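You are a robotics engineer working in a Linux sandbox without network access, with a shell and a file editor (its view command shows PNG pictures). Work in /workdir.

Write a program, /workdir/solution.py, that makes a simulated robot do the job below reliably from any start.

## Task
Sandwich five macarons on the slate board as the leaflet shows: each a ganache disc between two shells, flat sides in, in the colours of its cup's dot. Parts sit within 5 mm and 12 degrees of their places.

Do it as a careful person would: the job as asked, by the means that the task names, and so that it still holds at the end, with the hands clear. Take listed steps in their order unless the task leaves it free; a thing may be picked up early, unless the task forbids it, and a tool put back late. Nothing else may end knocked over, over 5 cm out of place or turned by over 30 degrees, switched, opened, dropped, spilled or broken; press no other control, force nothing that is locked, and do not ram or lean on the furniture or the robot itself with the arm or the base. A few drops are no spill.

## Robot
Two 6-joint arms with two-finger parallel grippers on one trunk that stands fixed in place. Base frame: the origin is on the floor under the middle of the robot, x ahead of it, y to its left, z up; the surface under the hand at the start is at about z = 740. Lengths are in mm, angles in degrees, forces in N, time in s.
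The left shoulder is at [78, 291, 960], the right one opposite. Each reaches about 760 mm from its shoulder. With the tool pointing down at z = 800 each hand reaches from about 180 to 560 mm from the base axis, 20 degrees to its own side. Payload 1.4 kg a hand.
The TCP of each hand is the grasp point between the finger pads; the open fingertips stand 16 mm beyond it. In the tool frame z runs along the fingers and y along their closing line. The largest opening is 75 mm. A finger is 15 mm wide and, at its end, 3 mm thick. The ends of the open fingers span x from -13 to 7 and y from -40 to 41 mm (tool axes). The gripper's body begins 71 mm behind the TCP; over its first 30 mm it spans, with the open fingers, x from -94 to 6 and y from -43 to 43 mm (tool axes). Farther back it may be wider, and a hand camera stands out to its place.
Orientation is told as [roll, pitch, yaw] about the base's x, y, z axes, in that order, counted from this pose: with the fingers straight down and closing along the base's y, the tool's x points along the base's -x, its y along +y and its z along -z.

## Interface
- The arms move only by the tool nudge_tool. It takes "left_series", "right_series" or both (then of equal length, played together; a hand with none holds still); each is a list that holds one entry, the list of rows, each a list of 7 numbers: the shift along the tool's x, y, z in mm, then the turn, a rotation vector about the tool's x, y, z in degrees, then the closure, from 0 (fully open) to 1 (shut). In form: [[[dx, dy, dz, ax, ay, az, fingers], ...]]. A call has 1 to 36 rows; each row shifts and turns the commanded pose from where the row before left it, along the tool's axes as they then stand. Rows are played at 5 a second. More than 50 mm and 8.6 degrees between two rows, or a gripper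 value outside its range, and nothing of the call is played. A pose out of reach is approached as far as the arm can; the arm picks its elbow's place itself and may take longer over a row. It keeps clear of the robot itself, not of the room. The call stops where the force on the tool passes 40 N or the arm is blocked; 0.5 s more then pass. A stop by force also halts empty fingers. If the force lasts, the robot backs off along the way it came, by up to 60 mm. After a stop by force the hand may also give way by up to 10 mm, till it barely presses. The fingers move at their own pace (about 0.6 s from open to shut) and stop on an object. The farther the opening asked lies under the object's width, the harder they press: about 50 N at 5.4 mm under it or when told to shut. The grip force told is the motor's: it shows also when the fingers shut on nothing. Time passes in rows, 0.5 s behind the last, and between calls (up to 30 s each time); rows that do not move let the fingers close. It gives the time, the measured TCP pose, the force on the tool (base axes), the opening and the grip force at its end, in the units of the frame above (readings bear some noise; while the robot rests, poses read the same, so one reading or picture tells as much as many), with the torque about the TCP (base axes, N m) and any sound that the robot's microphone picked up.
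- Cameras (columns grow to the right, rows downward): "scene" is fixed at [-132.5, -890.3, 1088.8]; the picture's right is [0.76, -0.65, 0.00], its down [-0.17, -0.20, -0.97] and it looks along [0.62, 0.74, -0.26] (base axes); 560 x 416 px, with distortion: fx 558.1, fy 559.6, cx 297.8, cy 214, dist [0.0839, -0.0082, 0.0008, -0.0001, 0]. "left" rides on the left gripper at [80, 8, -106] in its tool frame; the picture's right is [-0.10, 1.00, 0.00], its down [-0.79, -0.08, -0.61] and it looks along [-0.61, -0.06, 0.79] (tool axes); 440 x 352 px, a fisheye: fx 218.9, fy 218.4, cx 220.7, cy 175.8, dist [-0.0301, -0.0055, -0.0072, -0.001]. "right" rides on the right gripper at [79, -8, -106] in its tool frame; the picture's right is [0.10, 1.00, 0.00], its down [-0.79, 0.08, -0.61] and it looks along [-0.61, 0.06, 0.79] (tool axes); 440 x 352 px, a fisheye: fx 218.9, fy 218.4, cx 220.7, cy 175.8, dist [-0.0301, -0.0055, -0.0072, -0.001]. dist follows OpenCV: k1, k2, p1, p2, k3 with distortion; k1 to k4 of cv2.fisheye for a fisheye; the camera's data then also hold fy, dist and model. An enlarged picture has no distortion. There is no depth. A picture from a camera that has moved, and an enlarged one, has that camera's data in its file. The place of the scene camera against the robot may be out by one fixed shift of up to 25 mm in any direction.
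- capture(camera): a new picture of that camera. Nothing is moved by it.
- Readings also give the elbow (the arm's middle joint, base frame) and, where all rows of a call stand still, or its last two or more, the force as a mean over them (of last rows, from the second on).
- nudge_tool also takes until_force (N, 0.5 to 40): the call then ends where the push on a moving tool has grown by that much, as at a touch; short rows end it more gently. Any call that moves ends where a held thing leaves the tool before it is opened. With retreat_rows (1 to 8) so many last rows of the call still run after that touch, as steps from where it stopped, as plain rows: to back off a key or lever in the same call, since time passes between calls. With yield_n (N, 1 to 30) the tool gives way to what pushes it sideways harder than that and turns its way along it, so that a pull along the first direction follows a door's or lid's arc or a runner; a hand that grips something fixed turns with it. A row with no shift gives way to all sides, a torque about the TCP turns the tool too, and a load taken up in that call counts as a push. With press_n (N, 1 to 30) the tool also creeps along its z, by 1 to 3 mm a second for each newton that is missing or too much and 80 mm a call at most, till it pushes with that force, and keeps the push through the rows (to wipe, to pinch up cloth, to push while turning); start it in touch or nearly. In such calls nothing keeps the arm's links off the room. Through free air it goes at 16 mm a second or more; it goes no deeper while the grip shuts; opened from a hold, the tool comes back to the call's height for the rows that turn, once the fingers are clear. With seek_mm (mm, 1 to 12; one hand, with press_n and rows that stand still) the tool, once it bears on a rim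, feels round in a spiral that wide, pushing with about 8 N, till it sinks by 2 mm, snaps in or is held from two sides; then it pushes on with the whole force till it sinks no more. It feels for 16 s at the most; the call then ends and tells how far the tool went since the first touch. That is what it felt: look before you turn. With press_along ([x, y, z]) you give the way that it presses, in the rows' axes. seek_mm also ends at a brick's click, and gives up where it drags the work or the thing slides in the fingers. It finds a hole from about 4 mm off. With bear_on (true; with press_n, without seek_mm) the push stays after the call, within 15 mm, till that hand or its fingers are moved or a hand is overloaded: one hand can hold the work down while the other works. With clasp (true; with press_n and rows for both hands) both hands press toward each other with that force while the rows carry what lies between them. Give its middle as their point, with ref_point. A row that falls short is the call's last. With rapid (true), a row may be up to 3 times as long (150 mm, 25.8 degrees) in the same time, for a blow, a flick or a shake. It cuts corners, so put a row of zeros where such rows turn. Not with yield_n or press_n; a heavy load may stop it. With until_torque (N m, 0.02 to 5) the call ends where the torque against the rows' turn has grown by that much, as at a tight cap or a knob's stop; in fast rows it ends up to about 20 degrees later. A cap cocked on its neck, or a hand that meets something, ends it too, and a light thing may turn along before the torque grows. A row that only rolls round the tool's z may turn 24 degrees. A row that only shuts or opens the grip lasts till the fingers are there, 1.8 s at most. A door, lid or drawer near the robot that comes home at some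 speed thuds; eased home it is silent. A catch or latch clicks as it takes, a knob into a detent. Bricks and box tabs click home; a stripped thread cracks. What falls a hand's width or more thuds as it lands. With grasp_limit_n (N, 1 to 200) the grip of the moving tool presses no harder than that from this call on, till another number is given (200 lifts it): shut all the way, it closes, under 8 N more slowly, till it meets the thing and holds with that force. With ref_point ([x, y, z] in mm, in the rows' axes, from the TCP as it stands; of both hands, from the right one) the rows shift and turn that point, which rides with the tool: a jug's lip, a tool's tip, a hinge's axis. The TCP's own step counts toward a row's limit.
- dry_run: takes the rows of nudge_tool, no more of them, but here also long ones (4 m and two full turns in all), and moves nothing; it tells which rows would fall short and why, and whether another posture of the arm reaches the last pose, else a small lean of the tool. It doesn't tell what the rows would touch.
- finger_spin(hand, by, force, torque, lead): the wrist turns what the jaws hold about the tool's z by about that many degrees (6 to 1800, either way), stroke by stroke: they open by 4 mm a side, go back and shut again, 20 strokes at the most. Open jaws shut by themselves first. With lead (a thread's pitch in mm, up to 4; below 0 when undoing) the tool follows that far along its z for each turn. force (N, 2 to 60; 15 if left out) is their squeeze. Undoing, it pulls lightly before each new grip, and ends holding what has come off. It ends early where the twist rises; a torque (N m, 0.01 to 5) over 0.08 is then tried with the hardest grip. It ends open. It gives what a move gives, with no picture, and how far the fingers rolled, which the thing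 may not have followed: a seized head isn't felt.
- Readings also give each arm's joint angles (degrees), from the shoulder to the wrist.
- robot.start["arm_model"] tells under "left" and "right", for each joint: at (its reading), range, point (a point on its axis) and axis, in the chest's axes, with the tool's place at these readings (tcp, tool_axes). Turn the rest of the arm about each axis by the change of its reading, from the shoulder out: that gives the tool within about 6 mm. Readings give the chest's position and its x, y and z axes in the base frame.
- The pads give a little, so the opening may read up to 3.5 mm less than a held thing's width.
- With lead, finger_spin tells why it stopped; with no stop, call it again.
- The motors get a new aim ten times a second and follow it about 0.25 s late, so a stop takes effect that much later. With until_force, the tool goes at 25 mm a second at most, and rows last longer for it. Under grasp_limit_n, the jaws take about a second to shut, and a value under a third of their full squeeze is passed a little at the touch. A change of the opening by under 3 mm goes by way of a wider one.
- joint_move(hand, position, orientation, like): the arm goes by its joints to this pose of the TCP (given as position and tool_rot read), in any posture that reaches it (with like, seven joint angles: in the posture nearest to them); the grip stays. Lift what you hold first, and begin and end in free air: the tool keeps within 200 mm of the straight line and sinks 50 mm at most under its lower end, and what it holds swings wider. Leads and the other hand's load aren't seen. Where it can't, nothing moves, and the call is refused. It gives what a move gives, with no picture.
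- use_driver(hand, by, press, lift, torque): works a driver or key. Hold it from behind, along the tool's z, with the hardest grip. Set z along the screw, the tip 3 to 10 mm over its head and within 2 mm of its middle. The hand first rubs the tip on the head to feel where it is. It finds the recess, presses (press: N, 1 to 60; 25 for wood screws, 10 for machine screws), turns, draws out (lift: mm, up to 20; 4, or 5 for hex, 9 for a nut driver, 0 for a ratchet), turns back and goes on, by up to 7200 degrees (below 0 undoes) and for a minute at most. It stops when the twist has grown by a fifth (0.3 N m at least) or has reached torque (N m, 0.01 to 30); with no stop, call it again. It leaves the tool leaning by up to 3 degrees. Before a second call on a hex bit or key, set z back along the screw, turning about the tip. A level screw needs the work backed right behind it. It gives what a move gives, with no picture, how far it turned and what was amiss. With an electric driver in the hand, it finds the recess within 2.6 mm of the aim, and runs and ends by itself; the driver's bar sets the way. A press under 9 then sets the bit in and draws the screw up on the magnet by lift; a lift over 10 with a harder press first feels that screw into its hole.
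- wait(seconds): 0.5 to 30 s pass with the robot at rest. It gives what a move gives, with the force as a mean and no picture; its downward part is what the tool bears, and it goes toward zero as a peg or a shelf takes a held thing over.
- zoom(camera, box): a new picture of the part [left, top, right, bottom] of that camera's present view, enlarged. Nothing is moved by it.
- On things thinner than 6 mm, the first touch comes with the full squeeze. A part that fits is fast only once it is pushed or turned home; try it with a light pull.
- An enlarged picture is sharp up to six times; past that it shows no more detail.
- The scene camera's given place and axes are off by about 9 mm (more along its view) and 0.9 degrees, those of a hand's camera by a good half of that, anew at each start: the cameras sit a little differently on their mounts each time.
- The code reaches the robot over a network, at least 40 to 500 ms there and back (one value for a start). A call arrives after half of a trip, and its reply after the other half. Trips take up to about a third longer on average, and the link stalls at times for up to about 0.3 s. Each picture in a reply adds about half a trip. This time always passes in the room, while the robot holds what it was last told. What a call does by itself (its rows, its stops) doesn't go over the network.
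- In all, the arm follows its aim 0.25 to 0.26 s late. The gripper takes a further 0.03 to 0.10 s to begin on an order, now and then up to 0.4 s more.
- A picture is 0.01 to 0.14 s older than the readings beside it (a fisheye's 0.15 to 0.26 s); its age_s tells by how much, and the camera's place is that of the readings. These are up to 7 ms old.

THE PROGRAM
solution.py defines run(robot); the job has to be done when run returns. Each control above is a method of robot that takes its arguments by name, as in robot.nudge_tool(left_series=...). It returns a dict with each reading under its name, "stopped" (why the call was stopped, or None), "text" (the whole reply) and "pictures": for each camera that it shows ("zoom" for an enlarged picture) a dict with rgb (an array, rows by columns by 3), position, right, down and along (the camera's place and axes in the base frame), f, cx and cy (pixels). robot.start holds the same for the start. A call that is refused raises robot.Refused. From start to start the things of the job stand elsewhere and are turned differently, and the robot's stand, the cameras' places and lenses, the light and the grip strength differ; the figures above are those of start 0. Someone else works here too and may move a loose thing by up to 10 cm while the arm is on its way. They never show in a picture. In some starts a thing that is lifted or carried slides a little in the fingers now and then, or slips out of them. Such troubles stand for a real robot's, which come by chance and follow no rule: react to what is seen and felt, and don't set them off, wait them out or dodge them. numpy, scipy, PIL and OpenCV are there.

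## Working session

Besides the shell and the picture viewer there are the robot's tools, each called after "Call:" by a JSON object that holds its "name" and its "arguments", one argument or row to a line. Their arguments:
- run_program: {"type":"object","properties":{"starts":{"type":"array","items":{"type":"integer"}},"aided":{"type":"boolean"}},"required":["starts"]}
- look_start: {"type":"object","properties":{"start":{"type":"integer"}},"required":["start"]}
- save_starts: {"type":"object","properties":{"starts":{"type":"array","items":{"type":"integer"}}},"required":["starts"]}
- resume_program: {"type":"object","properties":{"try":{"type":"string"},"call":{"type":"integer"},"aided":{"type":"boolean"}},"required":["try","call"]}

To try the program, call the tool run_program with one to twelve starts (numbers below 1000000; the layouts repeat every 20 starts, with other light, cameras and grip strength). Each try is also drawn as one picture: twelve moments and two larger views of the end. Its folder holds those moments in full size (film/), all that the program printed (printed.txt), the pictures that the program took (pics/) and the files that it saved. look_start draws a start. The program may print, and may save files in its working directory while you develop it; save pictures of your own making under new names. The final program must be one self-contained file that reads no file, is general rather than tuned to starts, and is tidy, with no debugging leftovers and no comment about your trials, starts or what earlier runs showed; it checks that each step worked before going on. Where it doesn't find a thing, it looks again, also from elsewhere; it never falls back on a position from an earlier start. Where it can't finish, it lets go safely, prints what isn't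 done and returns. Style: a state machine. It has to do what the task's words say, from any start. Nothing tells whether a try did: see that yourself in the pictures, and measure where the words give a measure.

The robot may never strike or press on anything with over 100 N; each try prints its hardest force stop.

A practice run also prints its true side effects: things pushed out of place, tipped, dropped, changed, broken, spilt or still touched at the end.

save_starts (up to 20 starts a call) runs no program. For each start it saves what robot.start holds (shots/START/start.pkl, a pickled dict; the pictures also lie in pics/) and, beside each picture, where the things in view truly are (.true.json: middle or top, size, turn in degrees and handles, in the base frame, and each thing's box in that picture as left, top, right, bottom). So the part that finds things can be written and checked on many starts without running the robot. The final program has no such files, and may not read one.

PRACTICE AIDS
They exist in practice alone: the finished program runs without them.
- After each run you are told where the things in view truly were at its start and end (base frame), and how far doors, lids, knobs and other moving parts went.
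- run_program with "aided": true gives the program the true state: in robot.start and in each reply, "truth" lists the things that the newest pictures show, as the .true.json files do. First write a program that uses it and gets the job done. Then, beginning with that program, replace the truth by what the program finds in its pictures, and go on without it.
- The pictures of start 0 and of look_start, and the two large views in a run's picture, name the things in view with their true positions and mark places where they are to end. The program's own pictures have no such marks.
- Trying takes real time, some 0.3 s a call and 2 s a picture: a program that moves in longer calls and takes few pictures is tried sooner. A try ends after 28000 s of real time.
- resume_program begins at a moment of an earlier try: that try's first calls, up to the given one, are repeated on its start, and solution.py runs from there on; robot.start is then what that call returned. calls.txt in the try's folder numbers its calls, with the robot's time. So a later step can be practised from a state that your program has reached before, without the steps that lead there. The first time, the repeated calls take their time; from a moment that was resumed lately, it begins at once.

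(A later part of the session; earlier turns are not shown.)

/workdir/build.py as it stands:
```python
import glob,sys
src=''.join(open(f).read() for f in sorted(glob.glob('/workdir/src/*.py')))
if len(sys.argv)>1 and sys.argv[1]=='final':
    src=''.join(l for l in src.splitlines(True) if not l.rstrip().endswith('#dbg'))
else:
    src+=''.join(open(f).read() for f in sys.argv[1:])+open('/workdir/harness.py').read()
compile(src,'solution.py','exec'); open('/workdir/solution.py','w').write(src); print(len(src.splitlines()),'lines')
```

View /workdir/v/late0.png

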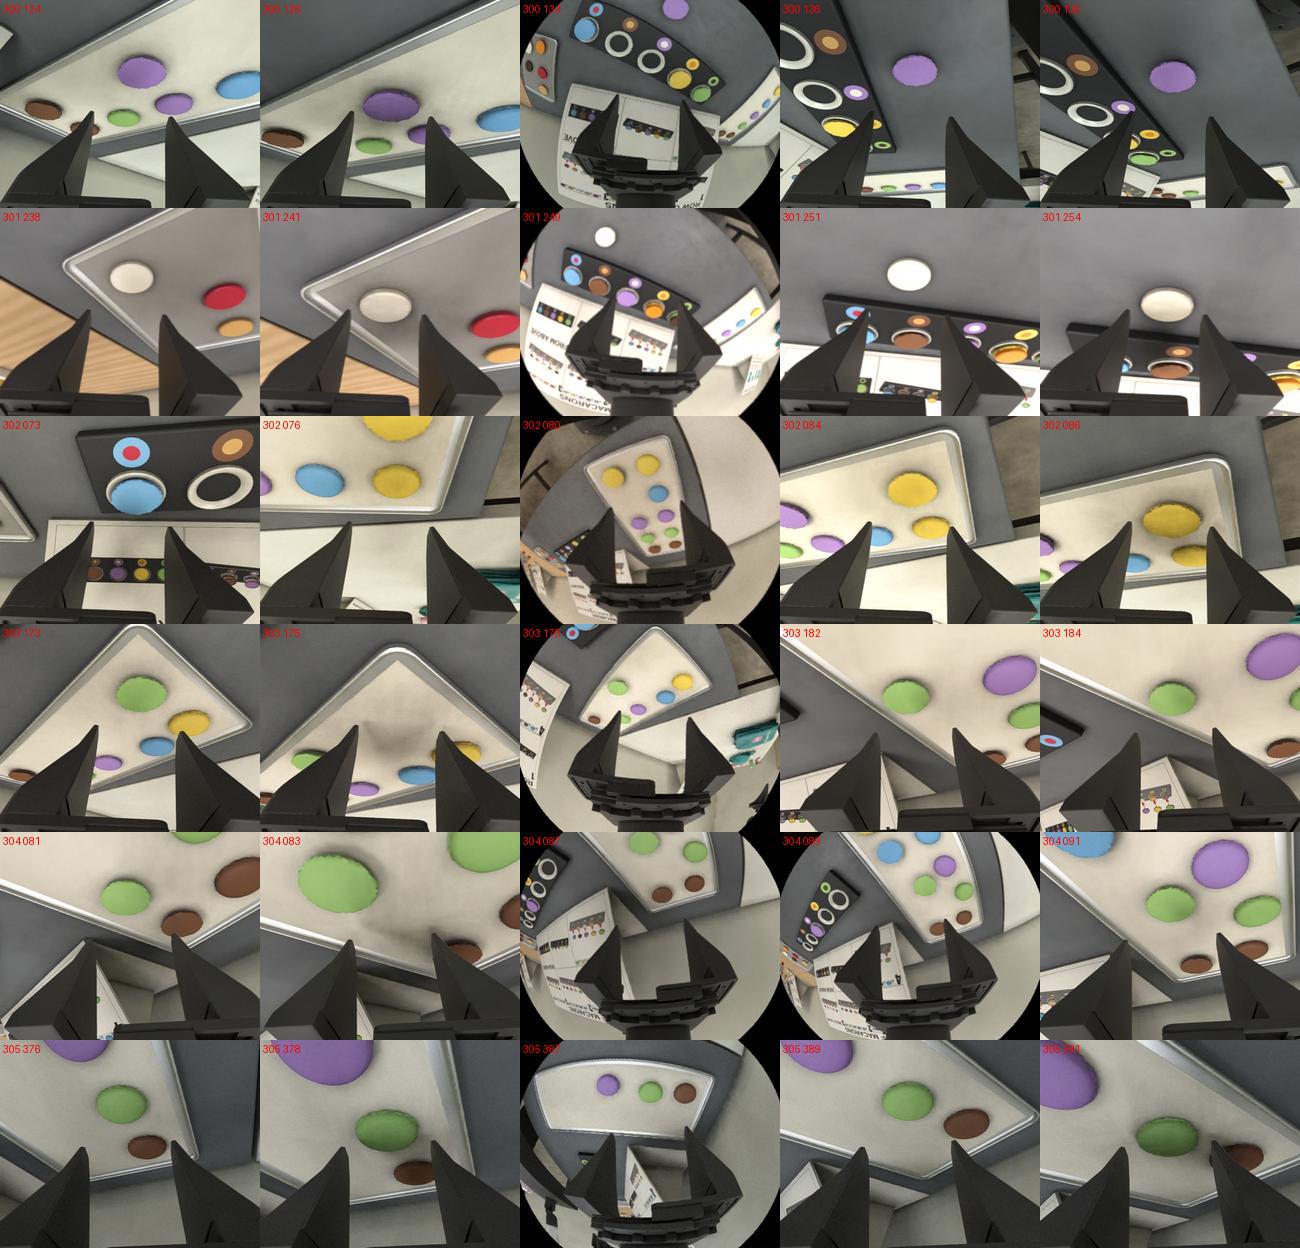

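View /workdir/v/late1.png

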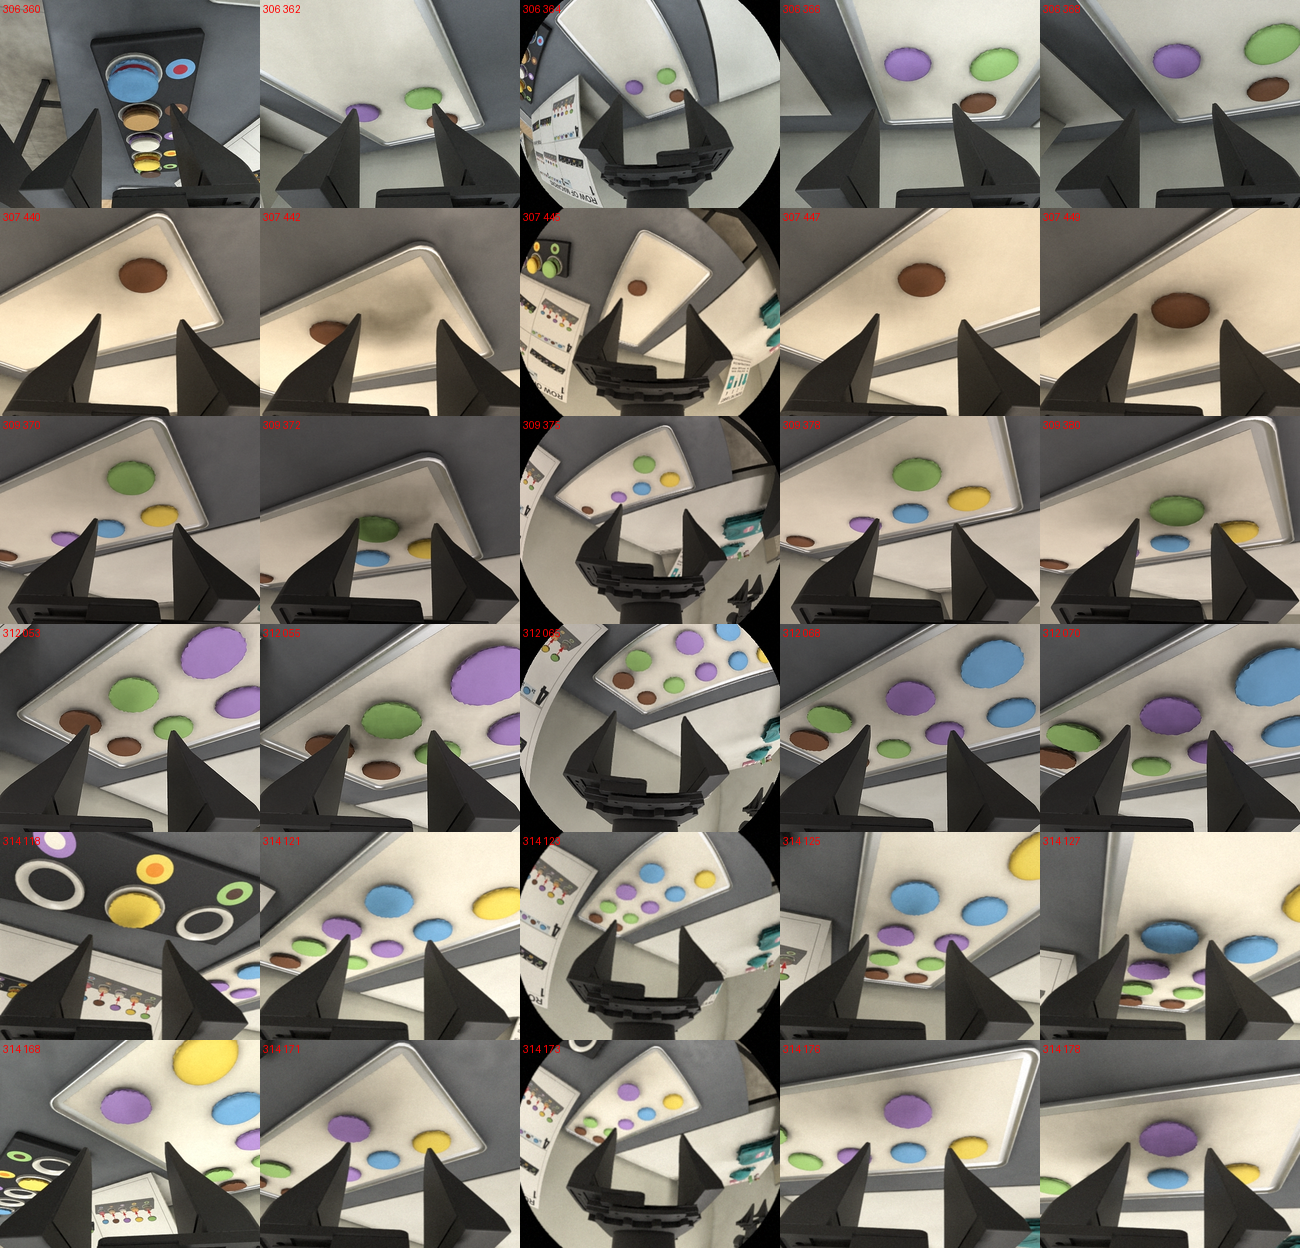

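View /workdir/v/late2.png

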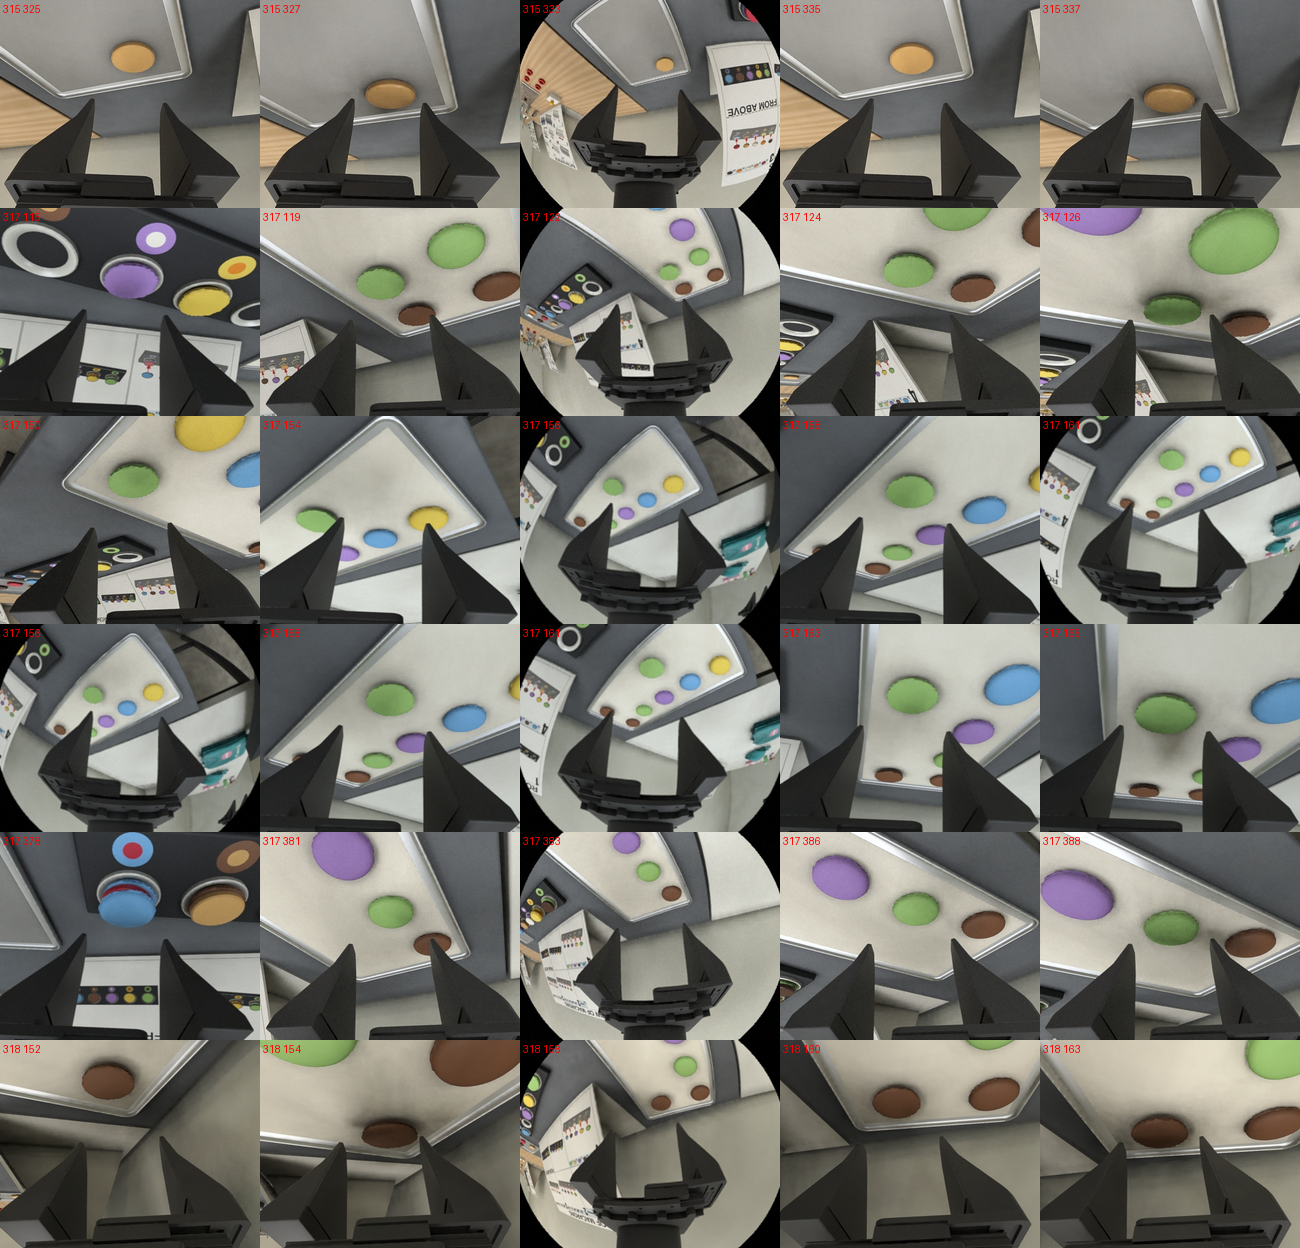

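View /workdir/v/late3.png

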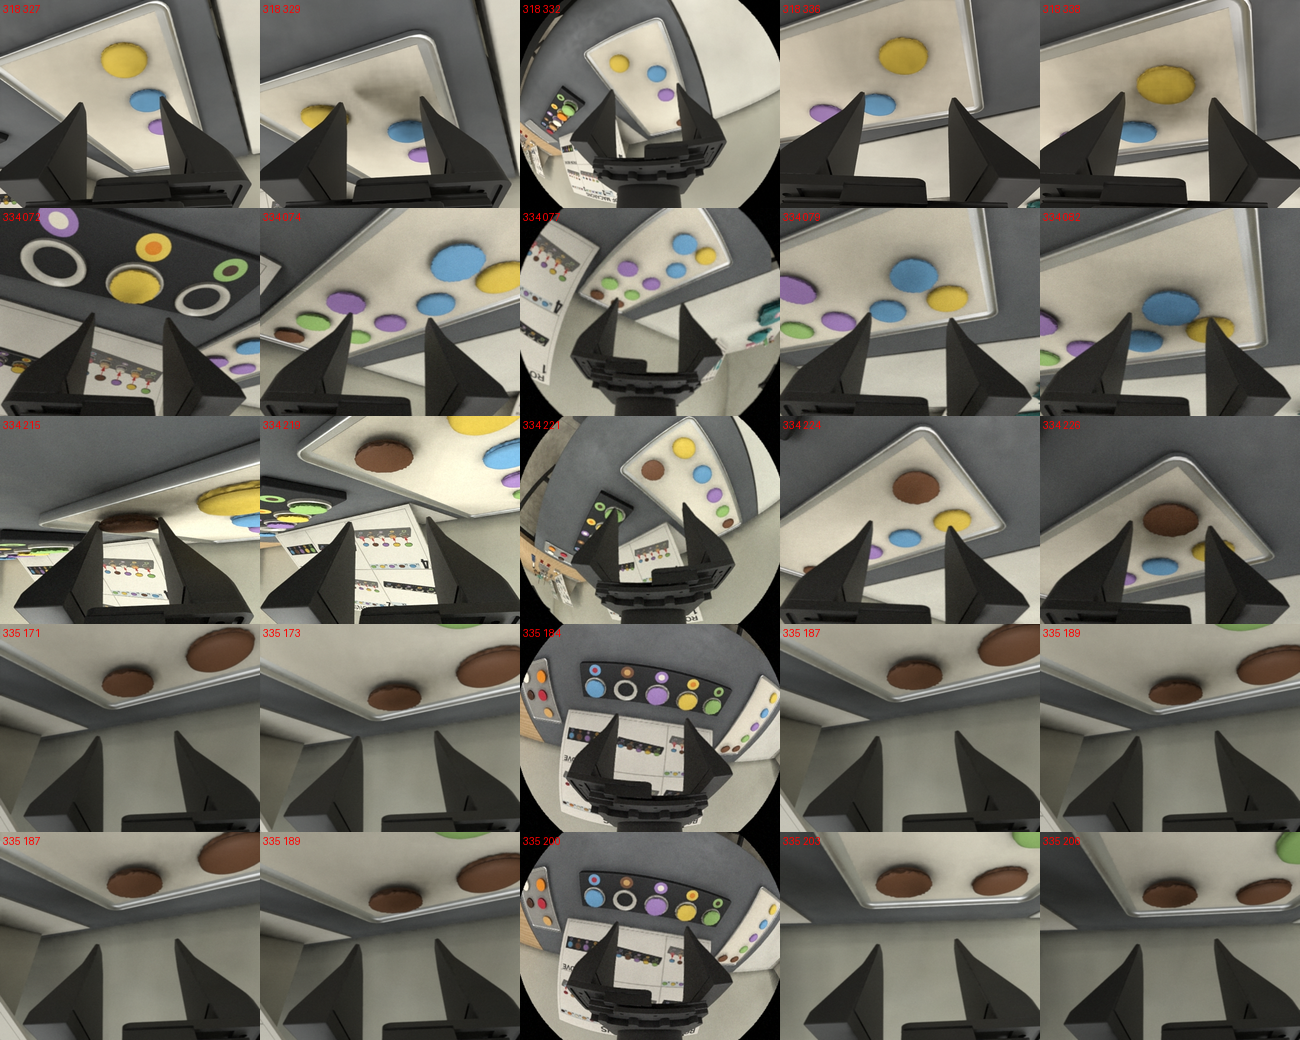

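```bash
cd /workdir && sed -n 127,775p old/final_3.py
```

```text
# ------------------------------------------------------------------ geometry

TOOL_DOWN = np.diag([-1.0, 1.0, -1.0])
JOINTS = [0, 1, 3, 4, 5, 6]


def norm(v):
    return float(np.linalg.norm(v))


def turn(rotvec):
    """Rotation matrix of a rotation vector in degrees (also of a stack of them)."""
    flat = Rotation.from_rotvec(np.reshape(rotvec, (-1, 3)), degrees=True).as_matrix()
    return flat.reshape(np.shape(rotvec) + (3,))


def rotvec(matrix):
    return Rotation.from_matrix(matrix.reshape(-1, 3, 3)).as_rotvec(degrees=True).reshape(matrix.shape[:-1])


def attitude(yaw, pitch):
    """Tool axes with a level closing line and the fingers leaning forward by pitch."""
    return turn(np.multiply.outer(yaw, UP)) @ turn(np.multiply.outer(pitch, [0, -1, 0])) @ TOOL_DOWN


def bearing(v):
    return float(np.degrees(np.arctan2(v[1], v[0])))


def heading(yaw):
    angle = np.radians(yaw)
    return np.stack([np.cos(angle), np.sin(angle), np.zeros_like(angle)], -1)


def gap(a, b):
    """Distance as seen from above."""
    return norm(np.subtract(a[:2], b[:2]))


def box_distance(points, low, high):
    return np.linalg.norm(np.maximum(np.maximum(low - points, points - high), 0), axis=-1)


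def line_distance(points, a, b):
    share = np.clip(np.sum((points - a) * (b - a), -1) / np.sum((b - a) ** 2, -1), 0, 1)
    return np.linalg.norm(points - a - share[..., None] * (b - a), axis=-1)


def at_height(p, z):
    return np.array([p[0], p[1], z], float)


def flip(matrix):
    """Transpose, for stacks too."""
    return np.swapaxes(matrix, -1, -2)


def apply(matrix, vector):
    """Matrix times vector, for stacks of either."""
    return (matrix @ np.asarray(vector, float)[..., None])[..., 0]


class Chain:
    """Kinematics of one arm."""

    def __init__(self, model, chest):
        self.home = np.array(model['at'])[JOINTS]
        self.limits = np.array(model['range'])[JOINTS]
        self.points = np.array(model['point'])[JOINTS] + chest
        axes = np.array(model['axis'])[JOINTS]
        self.axes = axes / np.linalg.norm(axes, axis=1, keepdims=True)
        self.tcp = np.array(model['tcp']) + chest
        self.tool = Rotation.from_matrix(np.array(model['tool_axes']).T).as_matrix()
        self.shoulder = self.points[0]

    def forward(self, q):
        """TCP, tool axes, joint points and joint axes at the angles q (also at a stack of them)."""
        steps = turn(self.axes * (q - self.home)[..., None])
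        rot, shift = np.broadcast_to(np.eye(3), q.shape[:-1] + (3, 3)), np.zeros(3)
        points, axes = [], []
        for j in range(6):
            points.append(rot @ self.points[j] + shift)
            axes.append(rot @ self.axes[j])
            rot = rot @ steps[..., j, :, :]
            shift = points[-1] - rot @ self.points[j]
        return rot @ self.tcp + shift, rot @ self.tool, np.stack(points, -2), np.stack(axes, -2)

    def inverse(self, p, rot, margin=0.0):
        """Joint angles for a pose (also for a stack), and how far, about in mm, they fall short."""
        q = np.broadcast_to(self.home, p.shape[:-1] + (6,)).copy()
        low, high = self.limits[:, 0] + margin, self.limits[:, 1] - margin
        for _ in range(20):
            here, rot_here, points, axes = self.forward(q)
            miss = np.concatenate([p - here, 200 * np.radians(rotvec(rot @ flip(rot_here)))], -1)
            jac = np.concatenate([np.cross(axes, here[..., None, :] - points), 200 * axes], -1)
            step = np.degrees(np.linalg.solve(jac @ flip(jac) + 20 * np.eye(6), jac @ miss[..., None]))[..., 0]
            step *= np.minimum(1, 25 / (np.abs(step).max(-1, keepdims=True) + 1e-9))
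            q, before = np.clip(q + step, low, high), q
            if np.abs(q - before).max() < 0.003:
                break
        return q, np.linalg.norm(miss, axis=-1)


# ------------------------------------------------------------------ pictures

class View:
    """A hand camera's picture, the arm's angles, and the camera's true pose as far as it is known."""

    def __init__(self, picture, q, opening, gains):
        self.rgb = np.minimum(picture['rgb'] * gains, 255).astype(np.float32)
        self.focal = np.array([picture['f'], picture.get('fy', picture['f'])])
        self.middle = np.array([picture['cx'], picture['cy']]) - 0.5
        self.fisheye = picture['dist'] if picture.get('model') == 'fisheye' else None
        self.q, self.opening = q, opening
        self.drift = np.zeros(6)
        self.pos = self.rot = None
        self.gripper = self.cover = None
        self.sightings = []

    def _stretch(self, angle):
        k, a2 = self.fisheye, np.minimum(angle ** 2, 1.7)
        return 1 + a2 * (k[0] + a2 * (k[1] + a2 * (k[2] + a2 * k[3])))

    def pixels(self, points):
        local = (np.asarray(points, float) - self.pos) @ self.rot
        if self.fisheye is None:
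            flat = local[..., :2] / np.maximum(local[..., 2:], 0.05 * np.linalg.norm(local, axis=-1, keepdims=True))
            return flat * self.focal + self.middle
        radius = np.maximum(np.linalg.norm(local[..., :2], axis=-1, keepdims=True), 1e-9)
        angle = np.arctan2(radius, local[..., 2:])
        return local[..., :2] / radius * angle * self._stretch(angle) * self.focal + self.middle

    def rays(self, pixels):
        flat = (np.asarray(pixels, float) - self.middle) / self.focal
        radius = np.maximum(np.linalg.norm(flat, axis=-1, keepdims=True), 1e-9)
        angle = np.arctan(radius)
        if self.fisheye is not None:
            for _ in range(8):
                angle = radius / self._stretch(angle)
        return np.concatenate([flat / radius * np.sin(angle), np.cos(angle)], -1) @ self.rot.T

    def on_plane(self, pixels, z):
        rays = self.rays(pixels)
        return self.pos + rays * (z - self.pos[2]) / np.minimum(rays[..., 2:], -0.02)

    def colours(self, pixels):
        grid = np.asarray(pixels, np.float32).reshape(-1, pixels.shape[-2], 2)
        return cv2.remap(self.rgb, grid, None, cv2.INTER_LINEAR).reshape(pixels.shape[:-1] + (3,))

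    def pixels_per_mm(self, point):
        return self.focal[0] / norm(point - self.pos)

    def _fill(self, points, level, margin):
        hull = cv2.convexHull(np.round(self.pixels(points)).astype(np.int32))
        cv2.fillConvexPoly(self.cover, hull, level)
        cv2.polylines(self.cover, [hull], True, level, max(1, int(2 * margin * self.pixels_per_mm(points.mean(0)))))

    def level(self, centre):
        """Of two things that overlap in the picture, the one with the higher level hides the other."""
        return float(centre[2] - 0.01 * gap(centre, self.pos))

    def block_out(self, things=()):
        """Note what the gripper and these (kind, centre) things hide."""
        self.cover = np.zeros(self.rgb.shape[:2], np.float32)
        for kind, centre in sorted(things, key=lambda thing: self.level(thing[1])):
            self._fill(SHAPES[kind] + centre, self.level(centre), 1.0)
        for corners in self.gripper:
            self._fill(corners, 1e4, 1.0)
        if self.fisheye is not None:
            rows, columns = np.indices(self.cover.shape)
            self.cover[np.hypot(columns - self.middle[0], rows - self.middle[1]) > 0.97 * self.focal[0]] = 1e4

    def shows(self, pixels, level=1e3):
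        """Which pixels lie in the picture with nothing of a higher level in front."""
        size = np.array(self.cover.shape[::-1])
        index = np.clip(np.round(pixels), 0, size - 1).astype(int)
        inside = ((pixels > 1) & (pixels < size - 2)).all(-1)
        return inside & (self.cover[index[..., 1], index[..., 0]] < level + 0.2)

    def ring(self, centre, radius, count=24):
        """Pixels of a level circle."""
        angles = np.linspace(0, 2 * np.pi, count, endpoint=False)
        return self.pixels(centre + radius * np.c_[np.cos(angles), np.sin(angles), np.zeros(count)])

    def colour_around(self, centre, radius, level=1e3):
        """Median colour on a level circle, or None where too little of it shows."""
        pixels = self.ring(centre, radius)
        seen = self.shows(pixels, level)
        return np.median(self.colours(pixels)[seen], 0) if seen.mean() > 0.3 else None


def white_balance(rgb):
    """Gains that take away a camera's colour cast, judged by the brightest of the pale pixels in a picture."""
    pixels = rgb.reshape(-1, 3) + 1.0
    pale = pixels[(pixels.max(1) < 250) & (pixels.min(1) > 0.6 * pixels.max(1))]
    bright = pale[pale.sum(1) >= np.percentile(pale.sum(1), 90)]
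    gains = PAPER_WHITE / np.median(bright / bright[:, 1:2], 0)
    return gains / gains.min()


def chroma(rgb):
    return (rgb + 4) / np.sum(rgb + 4, axis=-1, keepdims=True)


def unlikeness(rgb, name):
    """How far a colour lies from a named one, whatever the exposure; under 1 is a fair match."""
    gains = np.geomspace(0.5, 1.9, 30)
    shades = np.minimum(np.outer(gains, COLOURS[name]), 255)
    return float(np.min(np.linalg.norm(chroma(shades) - chroma(rgb), axis=1) / 0.05
                        + np.abs(np.log(shades.sum(1) / (rgb.sum() + 1))) / 0.3 + np.log(gains) ** 2 / 0.6))


def name_each(colours, names):
    """Give every list of colour readings its own name, so that they fit best together."""
    names = list(names)
    _, picks = linear_sum_assignment([[np.mean([unlikeness(rgb, name) for rgb in readings]) for name in names]
                                      for readings in colours])
    return [names[i] for i in picks]


def akin(rgb, other):
    """Whether two colours may be the same one under another exposure."""
    a, b = chroma(rgb) - 1 / 3, chroma(other) - 1 / 3
    return norm(a - b) < 0.03 + 0.65 * max(norm(a), norm(b))


@dataclass
class Blob:
    """A round patch: a disc of any kind, a cup's dot or a cup's rim."""
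    sort: str
    centre: np.ndarray
    width: float
    colour: np.ndarray
    flaw: float


def find_blobs(view, slack=0.15):
    """The round patches in a picture whose sizes are right within this share."""
    smooth = cv2.GaussianBlur(view.rgb, (0, 0), 0.7)
    hue, saturation, value = cv2.split(cv2.cvtColor(smooth / 255, cv2.COLOR_RGB2HSV))
    masks = [((hue - low) % 360 < high - low) & (saturation > least) & (value > 0.1)
             for (low, high), leasts in HUE_BANDS for least in leasts]
    masks += [(smooth.min(2) > level) & (saturation < 0.3) for level in WHITE_LEVELS]
    blobs = [_as_blob(view, contour, slack) for mask in masks
             for contour in cv2.findContours(mask.astype(np.uint8), cv2.RETR_LIST, cv2.CHAIN_APPROX_NONE)[0]]
    kept = []
    for blob in sorted(filter(None, blobs), key=lambda b: b.flaw):
        if all(gap(blob.centre, other.centre) > 0.5 * other.width for other in kept):
            kept.append(blob)
    return kept


def _as_blob(view, contour, slack):
    area = -cv2.contourArea(contour, True)      # holes run the other way round
    if area < 40 or area < 0.88 * cv2.contourArea(cv2.convexHull(contour)):
        return None
    pixels, z = contour[:, 0].astype(float), USUAL_Z['disc']
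    points = view.on_plane(pixels, z)
    centre = points.mean(0)
    slope = gap(centre, view.pos) / (view.pos[2] - z)
    if slope > 3 or view.shows(pixels, view.level(centre + 4 * UP)).mean() < 0.85:
        return None
    along = heading(bearing(centre - view.pos))
    frame = np.array([along, np.cross(UP, along)])
    local = (points - centre) @ frame.T
    length, width = np.ptp(local, axis=0) + 0.7 / view.pixels_per_mm(centre)
    fill = cv2.contourArea(local.astype(np.float32)) / (np.pi / 4 * np.prod(np.ptp(local, axis=0)) + 1e-6)
    if not (15 < width < 70 and 0.88 < fill < 1.12 and 1 - slack < length / width < 1 + slack + 0.22 * slope):
        return None
    centre = centre + (local.max(0) + local.min(0)) / 2 @ frame
    core, colour, ground = (view.colour_around(centre, share * width) for share in (0.08, 0.4, 0.62))
    sort = None if core is None or colour is None or ground is None else _sort_of(core, colour, ground, width)
    if sort is None or abs(np.log(width / DIAMETER[sort])) > slack + 0.04:
        return None
    centre = view.on_plane(view.pixels(centre), USUAL_Z[sort])
    return Blob(sort, centre, width, colour, abs(fill - 1) + abs(np.log(width / DIAMETER[sort])))


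def _sort_of(core, colour, ground, width):
    white = colour.min() > 0.76 * colour.max()
    stands_out = ground.sum() < 0.88 * colour.sum()
    if white and core.sum() < 0.55 * colour.sum() and width > 33:
        return 'rim'
    if norm(np.log((core + 20) / (colour + 20))) < 0.3 and width > 29:
        return 'disc' if stands_out or colour.min() < 0.9 * colour.max() else None
    return 'dot' if stands_out else None


@dataclass
class Sighting:
    """A thing's middle as measured in one picture: in the camera's frame, with its weights."""
    local: np.ndarray
    weights: np.ndarray
    share: float = 1.0          # of the whole outline, the part that fitted
    agreement: float = 1.0      # of the visible outline, the part that fitted
    colour: np.ndarray = None
    tilt: np.ndarray = None     # a rotation vector
    mark: object = None         # what was seen,
    spot: np.ndarray = None     # and which point of it (x and y in its own frame, z as it is)

    def centre(self, view):
        return view.pos + view.rot @ self.local

    def centre_at(self, view, z):
        """The middle, if it lies at height z, and by how many spreads its size disagrees with that."""
        centre = self.centre(view)
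        rise = np.linalg.solve(self.weights.T @ self.weights, view.rot[2])
        spread = rise @ view.rot[2] + 0.8 ** 2
        return centre + view.rot @ rise * (z - centre[2]) / spread, (centre[2] - z) / np.sqrt(spread)


def rough_sighting(view, blob, mark):
    """A blob as a sighting of a mark; its size tells its distance."""
    ray = blob.centre - view.pos
    sight, distance = ray / norm(ray), norm(view.on_plane(view.pixels(blob.centre), USUAL_Z['disc']) - view.pos)
    along = np.outer(sight, sight)
    weights = (np.eye(3) - along) / (1 + 1 / view.pixels_per_mm(blob.centre)) + along / (0.05 * distance)
    return Sighting(sight * distance * DIAMETER[blob.sort] / blob.width @ view.rot, weights @ view.rot,
                    mark=mark, spot=USUAL_Z[blob.sort] * UP)


def outline(view, shape, centre, count=56):
    """Points spaced round a shape as it is seen: their offsets from its middle, pixels and outward normals."""
    pixels = view.pixels(shape + centre)
    hull = cv2.convexHull(pixels.astype(np.float32), returnPoints=False)[:, 0]
    hull = np.r_[hull, hull[0]]
    run = np.r_[0, np.cumsum(np.linalg.norm(np.diff(pixels[hull], axis=0), axis=1))]
    stops = np.linspace(0, run[-1], count, endpoint=False)
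    offsets = np.array([np.interp(stops, run, column) for column in shape[hull].T]).T
    pixels = view.pixels(offsets + centre)
    tangents = np.roll(pixels, -1, 0) - np.roll(pixels, 1, 0)
    normals = tangents[:, ::-1] * [1, -1] / (np.linalg.norm(tangents, axis=1, keepdims=True) + 1e-9)
< truncated lines 334-380 >
...at), view.level(guess)
    scale = view.pixels_per_mm(centre)
    if (centre - view.pos) @ view.rot[:, 2] < 40 or scale * DIAMETER[kind] < 11:
        return None
    colour = None
    if kind in LAYERS:
        colour = view.colour_around(centre + UP * HALF_HEIGHT[kind] * 0.8, 11, level)
        if colour is None:
            return None
    tolerance = 0.35 + (0.3 if kind in LAYERS else 0.1) * scale
    for span, leeway in ((reach, 0.1), (reach / 2, 0.5), (1.2, 8)):
        face, whole = (shapes[kind] @ turn(tilt).T for shapes in (FACES, SHAPES))
        offsets, pixels, normals = outline(view, face, centre)
        flank = np.subtract(*[(view.pixels(shape + centre) @ normals.T).max(0) for shape in (whole, face)])
        shifts, clear, runs_on = find_edges(view, pixels + normals * flank[:, None] / 2, normals,
                                            max(2.5, span * scale) + flank.max() / 2, colour, kind)
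        shifts += flank / 2
        seen = np.all([view.shows(pixels + normals * step[:, None], level)
                       for step in (0 * flank - 2, flank / 2, flank + 2)], 0)
        use = seen & clear & ~(runs_on & (span == reach))
        if use.sum() < 12:
            return None
        nudged = [offsets + axis for axis in np.eye(3)] + [offsets @ turn(axis).T for axis in np.eye(3)[:2]]
        jac = ((view.pixels(np.array(nudged) + centre) - pixels) * normals).sum(2).T
        step = np.zeros(5)
        for width in tolerance * np.array([8, 4, 3, 2, 1.5, 1, 1, 1]):
            edges = shifts - flank * (shifts - jac @ step > flank / 2)
            weights = use / (1 + ((edges - jac @ step) / width) ** 2) ** 2
            weights /= 1 + (flank / width / 2) ** 2 * (width > tolerance)
            normal = jac.T @ (jac * weights[:, None])
            prior = np.diag(width / np.array([8, 8, leeway, slant, slant])) ** 2
            step = np.linalg.solve(normal + prior, jac.T @ (weights * edges))
        centre, tilt = centre + step[:3], tilt + [*step[3:], 0]
    fitted = use & (np.abs(edges - jac @ step) < 2 * tolerance)
    distance = norm(centre - view.pos)
    sight = (centre - view.pos) / distance
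    size_error = (0.12 + 0.25 / scale) / (DIAMETER[kind] / 2)
    spread = (np.linalg.inv((normal + prior * [0, 0, 0, 1, 1]) / (1.5 * tolerance) ** 2 + np.eye(5) / 50 ** 2)[:3, :3]
              + np.eye(3) * (0.1 + 0.2 / scale) ** 2 + np.outer(sight, sight) * (size_error * distance) ** 2)
    weights = np.linalg.cholesky(np.linalg.inv(spread)).T @ view.rot
    agreement = fitted.sum() / max(np.sum(fitted | seen & ~runs_on), 1)
    return Sighting((centre - view.pos) @ view.rot, weights, fitted.mean(), agreement, colour, tilt)


def find_patches(view, colour):
    """The middles of the broad patches of about this colour that lie where the picture isn't blocked out."""
    step = 2.0
    steps = np.arange(-200, 200, step)
    plane = at_height(view.pos, RIM_Z) + np.stack(np.broadcast_arrays(steps[:, None], steps, 0), -1)
    pixels = view.pixels(plane)
    rgb = view.colours(pixels)
    alike = (np.linalg.norm(chroma(rgb) - chroma(colour), axis=-1) < 0.03 + 0.25 * norm(chroma(colour) - 1 / 3))
    alike &= (np.abs(np.log((rgb.sum(-1) + 1) / colour.sum())) < 0.6) & view.shows(pixels, level=0)
    alike = cv2.morphologyEx(alike.astype(np.uint8), cv2.MORPH_OPEN, np.ones((5, 5)))
    _, _, stats, middles = cv2.connectedComponentsWithStats(alike)
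    areas = stats[1:, cv2.CC_STAT_AREA] * step ** 2
    return [plane[int(row), int(column)] for (column, row), area in zip(middles[1:], areas) if 250 < area < 3500]


def fit_leaning(view, kind, place):
    """The fullest outline near a place for a part that may lean any way, with either side up; or None."""
    shifts = [np.zeros(3), *(9 * heading(np.arange(0, 360, 90.0)))]
    best = []
    for shape in sorted({kind, TURNED_OVER[kind]}):
        starts = [(place + shift, tilt) for shift in shifts for tilt in 25 * heading(np.arange(0, 360, 60.0))]
        for reach, kept in ((8, 8), (4, 3), (3, 1)):
            fits = filter(None, (fit_outline(view, shape, centre, reach, 8, tilt) for centre, tilt in starts))
            fits = sorted((fit for fit in fits if norm(fit.tilt) < MOST_LEAN), key=lambda fit: -fit.share)[:kept]
            starts = [(fit.centre(view), fit.tilt) for fit in fits]
        best += fits
    return max(best, key=lambda fit: fit.share, default=None)


def flatness(view, centre, colour):
    """Up to 1 for a shell that lies flat side up, down to -1 for one dome up; 0 where the view doesn't tell.

    The flat side's brink is ruffled, so the far edge is rough; a dome hides that brink and looks smooth."""
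    scale, steepness = view.pixels_per_mm(centre), (view.pos - centre)[2] / norm(view.pos - centre)
    angles = np.linspace(-70, 70, 141)
    outward = heading(bearing(centre - view.pos) + angles)
    brink = centre + 3 * UP + 19.7 * outward
    pixels = view.pixels(brink)
    normals = view.pixels(brink + outward) - pixels
    stretch = np.linalg.norm(normals, axis=1)
    normals /= stretch[:, None]
    shifts, clear, runs_on = find_edges(view, pixels, normals, 3.5 * scale, colour, 'upper')
    clear &= ~runs_on & view.shows(pixels + 2 * normals, view.level(centre + 3 * UP))
    if clear.mean() < 0.7 or not 0.45 < steepness < 0.95:
        return 0.0
    radii = (shifts / stretch)[clear]
    ruffle = radii - np.polyval(np.polyfit(angles[clear], radii, 4), angles[clear])
    ruffle = np.convolve(ruffle, np.ones(5) / 5, 'valid')
    roughness = np.percentile(np.abs(ruffle), 70) + 1e-3
    grain = 0.02 + 0.06 / (scale * steepness)
    ruffled = np.hypot(grain, 0.17)
    verdict = np.log(roughness ** 2 / (grain * ruffled)) / np.log(ruffled / grain)
    return float(np.clip(verdict, -1, 1) * np.clip(scale - 0.7, 0, 1))


def find_ledges(view, centre, reach):
    """Points on a tray's raised edge within reach of a place: a straight line beyond which it stays darker."""
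    angles, across, along = np.arange(0, 360, 5.0), np.arange(20, reach + 8, 1.0), np.arange(-30, 31, 3.0)
    points = (at_height(centre, LEDGE_Z) + heading(angles)[:, None, None] * across[:, None, None]
              + heading(angles + 90)[:, None, None] * along[:, None])
    pixels = view.pixels(points)
    light = np.where(view.shows(pixels, level=0), np.log(view.colours(pixels).mean(-1) + 10), np.nan)
    falls = (light - np.max([np.roll(light, -k, 1) for k in range(2, 9)], 0))[:, :-8] > 0.35
    return points[:, :-8][falls & (falls.sum(-1, keepdims=True) >= 9)]


def find_fingertips(views, mount_pos, mount_rot):
    """The fingertips' middle in the camera's frame, from close-ups of the open fingers on a light ground."""
    step = 0.2
    xs, ys = np.arange(-22, 32, step), np.arange(-62, 62, step)
    plane = np.stack(np.broadcast_arrays(xs[:, None], ys, FINGERTIP[2]), -1)
    local = (plane - mount_pos) @ mount_rot
    light = np.max([view.colours(view.pixels(view.pos + local @ view.rot.T)).mean(2) for view in views], 0)
    finger, ground = np.percentile(light[:20], 8), np.median(light)
    if ground < 1.8 * finger:
        return None
    dark = cv2.morphologyEx((light < (finger + ground) / 2).astype(np.uint8), cv2.MORPH_OPEN, np.ones((5, 5)))
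    labels = cv2.connectedComponents(dark)[1]
    corners = []
    for side in (-1, 1):
        rooted = labels[0][(labels[0] > 0) & (side * ys > 15)]
        if not len(rooted):
            return None
        mask = labels == np.bincount(rooted).argmax()
        apex = np.nonzero(mask.any(1))[0].max()
        rows = mask[max(apex - int(7 / step), 0):max(apex - int(2 / step), 1)]
        if rows.sum(1).max() * step > 14:
            return None
        corners.append([xs[apex], side * (np.median([np.min(side * ys[row]) for row in rows]) - step / 2)])
    (x_a, y_a), (x_b, y_b) = corners
    scale = views[0].opening / (y_b - y_a)
    if abs(x_a - x_b) > 2.5 or not 0.85 < scale < 1.15:
        return None
    return scale * (np.array([[(x_a + x_b) / 2, (y_a + y_b) / 2, FINGERTIP[2]]]) - mount_pos) @ mount_rot


# --------------------------------------------------------------- calibration

@dataclass(eq=False)
class Mark:
    """A thing's place for as long as it lies still; it ties the pictures of that time together."""
    centre: np.ndarray
    yaw: float = 0.0
    anchor: np.ndarray = None       # its place as the leading hand sees it


class Calibration:
    """What one arm's readings truly mean, learnt from the pictures of its camera.

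    The flaws are: joint offsets, the sag of three joints under load, shift and lean of the
    arm's base, turn and shift of the camera's mount.  Each picture also has a small drift."""

    USUAL = np.r_[np.zeros(6), 0.06, 0.08, 0.5, np.zeros(11)]
    SPREAD = np.r_[[3.5] * 6, 0.05, 0.06, 0.3, [8] * 3, [1.2] * 2, [0.6] * 3, [5] * 3]
    DRIFT = np.r_[[0.15] * 3, [0.5] * 3]
    RECENT = 10

    def __init__(self, chain, mount_pos, mount_rot, leads):
        self.chain, self.mount_pos, self.mount_rot, self.leads = chain, mount_pos, mount_rot, leads
        self.flaws, self.drift = self.USUAL.copy(), np.zeros(6)
        self.survey, self.recent = [], []
        self.fingertips = None

    def _loads(self, q):
        """Gravity's torque on shoulder, elbow and wrist, in N m."""
        tcp, rot, points, axes = self.chain.forward(q)
        shoulder, elbow, wrist, knuckle = np.moveaxis(points, -2, 0)[1:5]
        masses = [(1.5, (shoulder + elbow) / 2), (1.0, (elbow + wrist) / 2), (0.4, knuckle),
                  (0.9, tcp + rot @ [-44, 0, -110])]
        return np.stack([sum(np.sum(np.cross(place - points[..., j, :], -0.00981 * mass * UP) * axes[..., j, :], -1)
                             for mass, place in masses[j - 1:]) for j in (1, 2, 3)], -1)

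    def _tool(self, q, flaws, drift):
        sag = (flaws[..., 6:9] * self._loads(q)) @ np.eye(6)[1:4]
        tcp, rot = self.chain.forward(q + flaws[..., :6] + sag)[:2]
        lean = turn(flaws[..., 12:14] @ np.eye(3)[:2])
        tcp = self.chain.shoulder + apply(lean, tcp - self.chain.shoulder) + flaws[..., 9:12]
        return tcp + drift[..., 3:], turn(drift[..., :3]) @ lean @ rot

    def _mount(self, flaws):
        return self.mount_pos + flaws[..., 17:20], self.mount_rot @ turn(flaws[..., 14:17])

    def fingertip_pose(self, q):
        """Where the fingertips truly are at these readings, and the true tool axes."""
        tcp, rot = self._tool(q, self.flaws, self.drift)
        return tcp + rot @ FINGERTIP, rot

    def readings_for(self, tip, rot, rounds=3):
        """The TCP and tool axes that are read when the fingertips truly have this pose."""
        read_pos, read_rot = tip - rot @ FINGERTIP, rot
        for _ in range(rounds):
            q = self.chain.inverse(read_pos, read_rot)[0]
            reached_pos, reached_rot = self.chain.forward(q)[:2]
            true_tip, true_rot = self.fingertip_pose(q)
            read_rot = rot @ flip(true_rot) @ reached_rot
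            read_pos = reached_pos + (tip - rot @ FINGERTIP) - (true_tip - true_rot @ FINGERTIP)
        return read_pos, read_rot

    def place(self, view):
        """Give a view its true pose and the shape of the gripper in it."""
        tcp, rot = self._tool(view.q, self.flaws, view.drift)
        mount_pos, mount_rot = self._mount(self.flaws)
        view.pos, view.rot = tcp + rot @ mount_pos, rot @ mount_rot
        fingers = [(corners + [0, view.opening / 2, 0]) * [1, side, 1] for corners in FINGER_ENDS for side in (1, -1)]
        view.gripper = [tcp + corners @ rot.T for corners in fingers + [GRIPPER_BODY]]

    def learn(self, view):
        """Add a picture taken at work; from now on its drift counts."""
        if view.sightings:
            self.recent = self.recent[1 - self.RECENT:] + [view]
            self.solve((6, 3, 3))
        self.drift = view.drift

    def solve(self, tolerances=(30, 15, 8, 5, 3, 3)):
        """Fit flaws, drifts and marks to all sightings; those many spreads off count little."""
        views = self.survey + self.recent
        owners = np.array([i for i, view in enumerate(views) for _ in view.sightings], int)
        sightings = [sighting for view in views for sighting in view.sightings]
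        if not sightings:
            return
        marks = list(dict.fromkeys(sighting.mark for sighting in sightings))
        targets = np.array([marks.index(sighting.mark) for sighting in sightings])
        anchored = [i for i, mark in enumerate(marks) if mark.anchor is not None and not self.leads]
        anchors = np.reshape([marks[i].anchor for i in anchored], (-1, 3))
        spots, measured, weights = (np.array([getattr(sighting, name) for sighting in sightings])
                                    for name in ('spot', 'local', 'weights'))
        q = np.array([view.q for view in views])
        places = np.ravel([[*mark.centre[:2], mark.yaw] for mark in marks])
        usual = np.r_[self.USUAL, np.zeros(6 * len(views)), places]
        spread = np.r_[self.SPREAD, np.tile(self.DRIFT, len(views)), np.full(len(places), 200.0)]

        def unpack(values):
            flaws, drifts, poses = np.split(values, [20, 20 + 6 * len(views)], 1)
            return flaws[:, None], drifts.reshape(len(values), -1, 6), poses.reshape(len(values), -1, 3)

        def misses(values):
            flaws, drifts, poses = unpack(values)
            tcp, rot = self._tool(q, flaws, drifts)
            mount_pos, mount_rot = self._mount(flaws)
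            camera_pos, camera_rot = tcp + apply(rot, mount_pos), rot @ mount_rot
            points = (poses * [1, 1, 0])[:, targets] + apply(turn(poses[..., 2:] * UP)[:, targets], spots)
            local = apply(flip(camera_rot)[:, owners], points - camera_pos[:, owners])
            found = [apply(weights, local - measured), (poses[:, anchored] - anchors) / [2, 2, 0.7]]
            if self.fingertips is not None:
                found.append((apply(flip(mount_rot), FINGERTIP - mount_pos) - self.fingertips) / 0.2)
            return np.concatenate(found, 1)

        values = np.r_[self.flaws, np.ravel([view.drift for view in views]), places]
        flaws, drifts, poses = unpack(robust_fit(misses, values, usual, spread, tolerances)[None])
        self.flaws = flaws[0, 0]
        for view, drift in zip(views, drifts[0]):
            view.drift = drift
            self.place(view)
        for mark, pose in zip(marks, poses[0]):
            mark.centre, mark.yaw = at_height(pose, 0), pose[2]
            if self.leads:
                mark.anchor = pose


def robust_fit(misses, values, usual, spread, tolerances):
    """Gauss-Newton with a prior.  misses maps a stack of values to a stack of rows of three."""
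    probes = np.vstack([np.zeros(len(values)), 1e-4 * np.diag(spread)])
    for tolerance in tolerances:
        rows = misses(values + probes)
        rows = rows / np.sqrt(1 + np.sum(rows[0] ** 2, -1, keepdims=True) / tolerance ** 2)
        jac = (rows[1:] - rows[0]).reshape(len(values), -1) / 1e-4
```

```bash
cd /workdir && python3 build.py
```

```text
2147 lines
```

Call:
{"name": "run_program", "arguments": {
  "starts": [335],
  "aided": true
}}

```text
start 335: the program ran to its end; ended at 776 s after 476 calls; force stops 0; side effects: none; picture: runs/037_start335/film.png
truly, at the start (base frame, mm): slate board middle [474.0, -255.0, 749.0], turned -91.0 degrees; green shell middle [602.0, 44.0, 749.0], turned 92.0 degrees; chocolate ganache disc middle [512.0, -638.0, 748.0], turned -92.0 degrees; green shell middle [600.0, 112.0, 749.0], turned -88.0 degrees; yellow shell middle [402.0, 37.0, 749.0], turned 92.0 degrees; mango ganache disc middle [453.0, -554.0, 748.0], turned 163.0 degrees; yellow shell middle [399.0, 105.0, 749.0], turned -88.0 degrees; purple shell middle [536.0, 42.0, 749.0], turned 92.0 degrees; vanilla ganache disc middle [445.0, -636.0, 748.0], turned -92.0 degrees; purple shell middle [533.0, 110.0, 749.0], turned -88.0 degrees; brown shell middle [669.0, 47.0, 749.0], turned 92.0 degrees; caramel ganache disc middle [581.0, -575.0, 748.0], turned -92.0 degrees; brown shell middle [667.0, 115.0, 749.0], turned -88.0 degrees; blue shell middle [469.0, 39.0, 749.0], turned 92.0 degrees; raspberry ganache disc middle [515.0, -572.0, 748.0], turned -92.0 degrees; blue shell middle [466.0, 107.0, 749.0], turned -88.0 degrees
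truly, at the end (base frame, mm): slate board middle [475.0, -255.0, 749.0], turned -91.0 degrees; green shell middle [490.0, -122.0, 759.0], turned 56.0 degrees; chocolate ganache disc middle [493.0, -122.0, 768.0], turned -32.0 degrees; green shell middle [492.0, -123.0, 778.0], turned -130.0 degrees; yellow shell middle [489.0, -189.0, 759.0], turned 61.0 degrees; mango ganache disc middle [489.0, -189.0, 768.0], turned -133.0 degrees; yellow shell middle [489.0, -190.0, 778.0], turned -124.0 degrees; purple shell middle [487.0, -255.0, 759.0], turned 62.0 degrees; vanilla ganache disc middle [490.0, -255.0, 768.0], turned -44.0 degrees; purple shell middle [489.0, -256.0, 778.0], turned -179.0 degrees; brown shell middle [486.0, -321.0, 759.0], turned 26.0 degrees; caramel ganache disc middle [486.0, -320.0, 768.0], turned -66.0 degrees; brown shell middle [486.0, -321.0, 778.0], turned -159.0 degrees; blue shell middle [485.0, -387.0, 759.0], turned 39.0 degrees; raspberry ganache disc middle [485.0, -387.0, 768.0], turned -72.0 degrees; blue shell middle [484.0, -386.0, 778.0], turned -146.0 degrees
```

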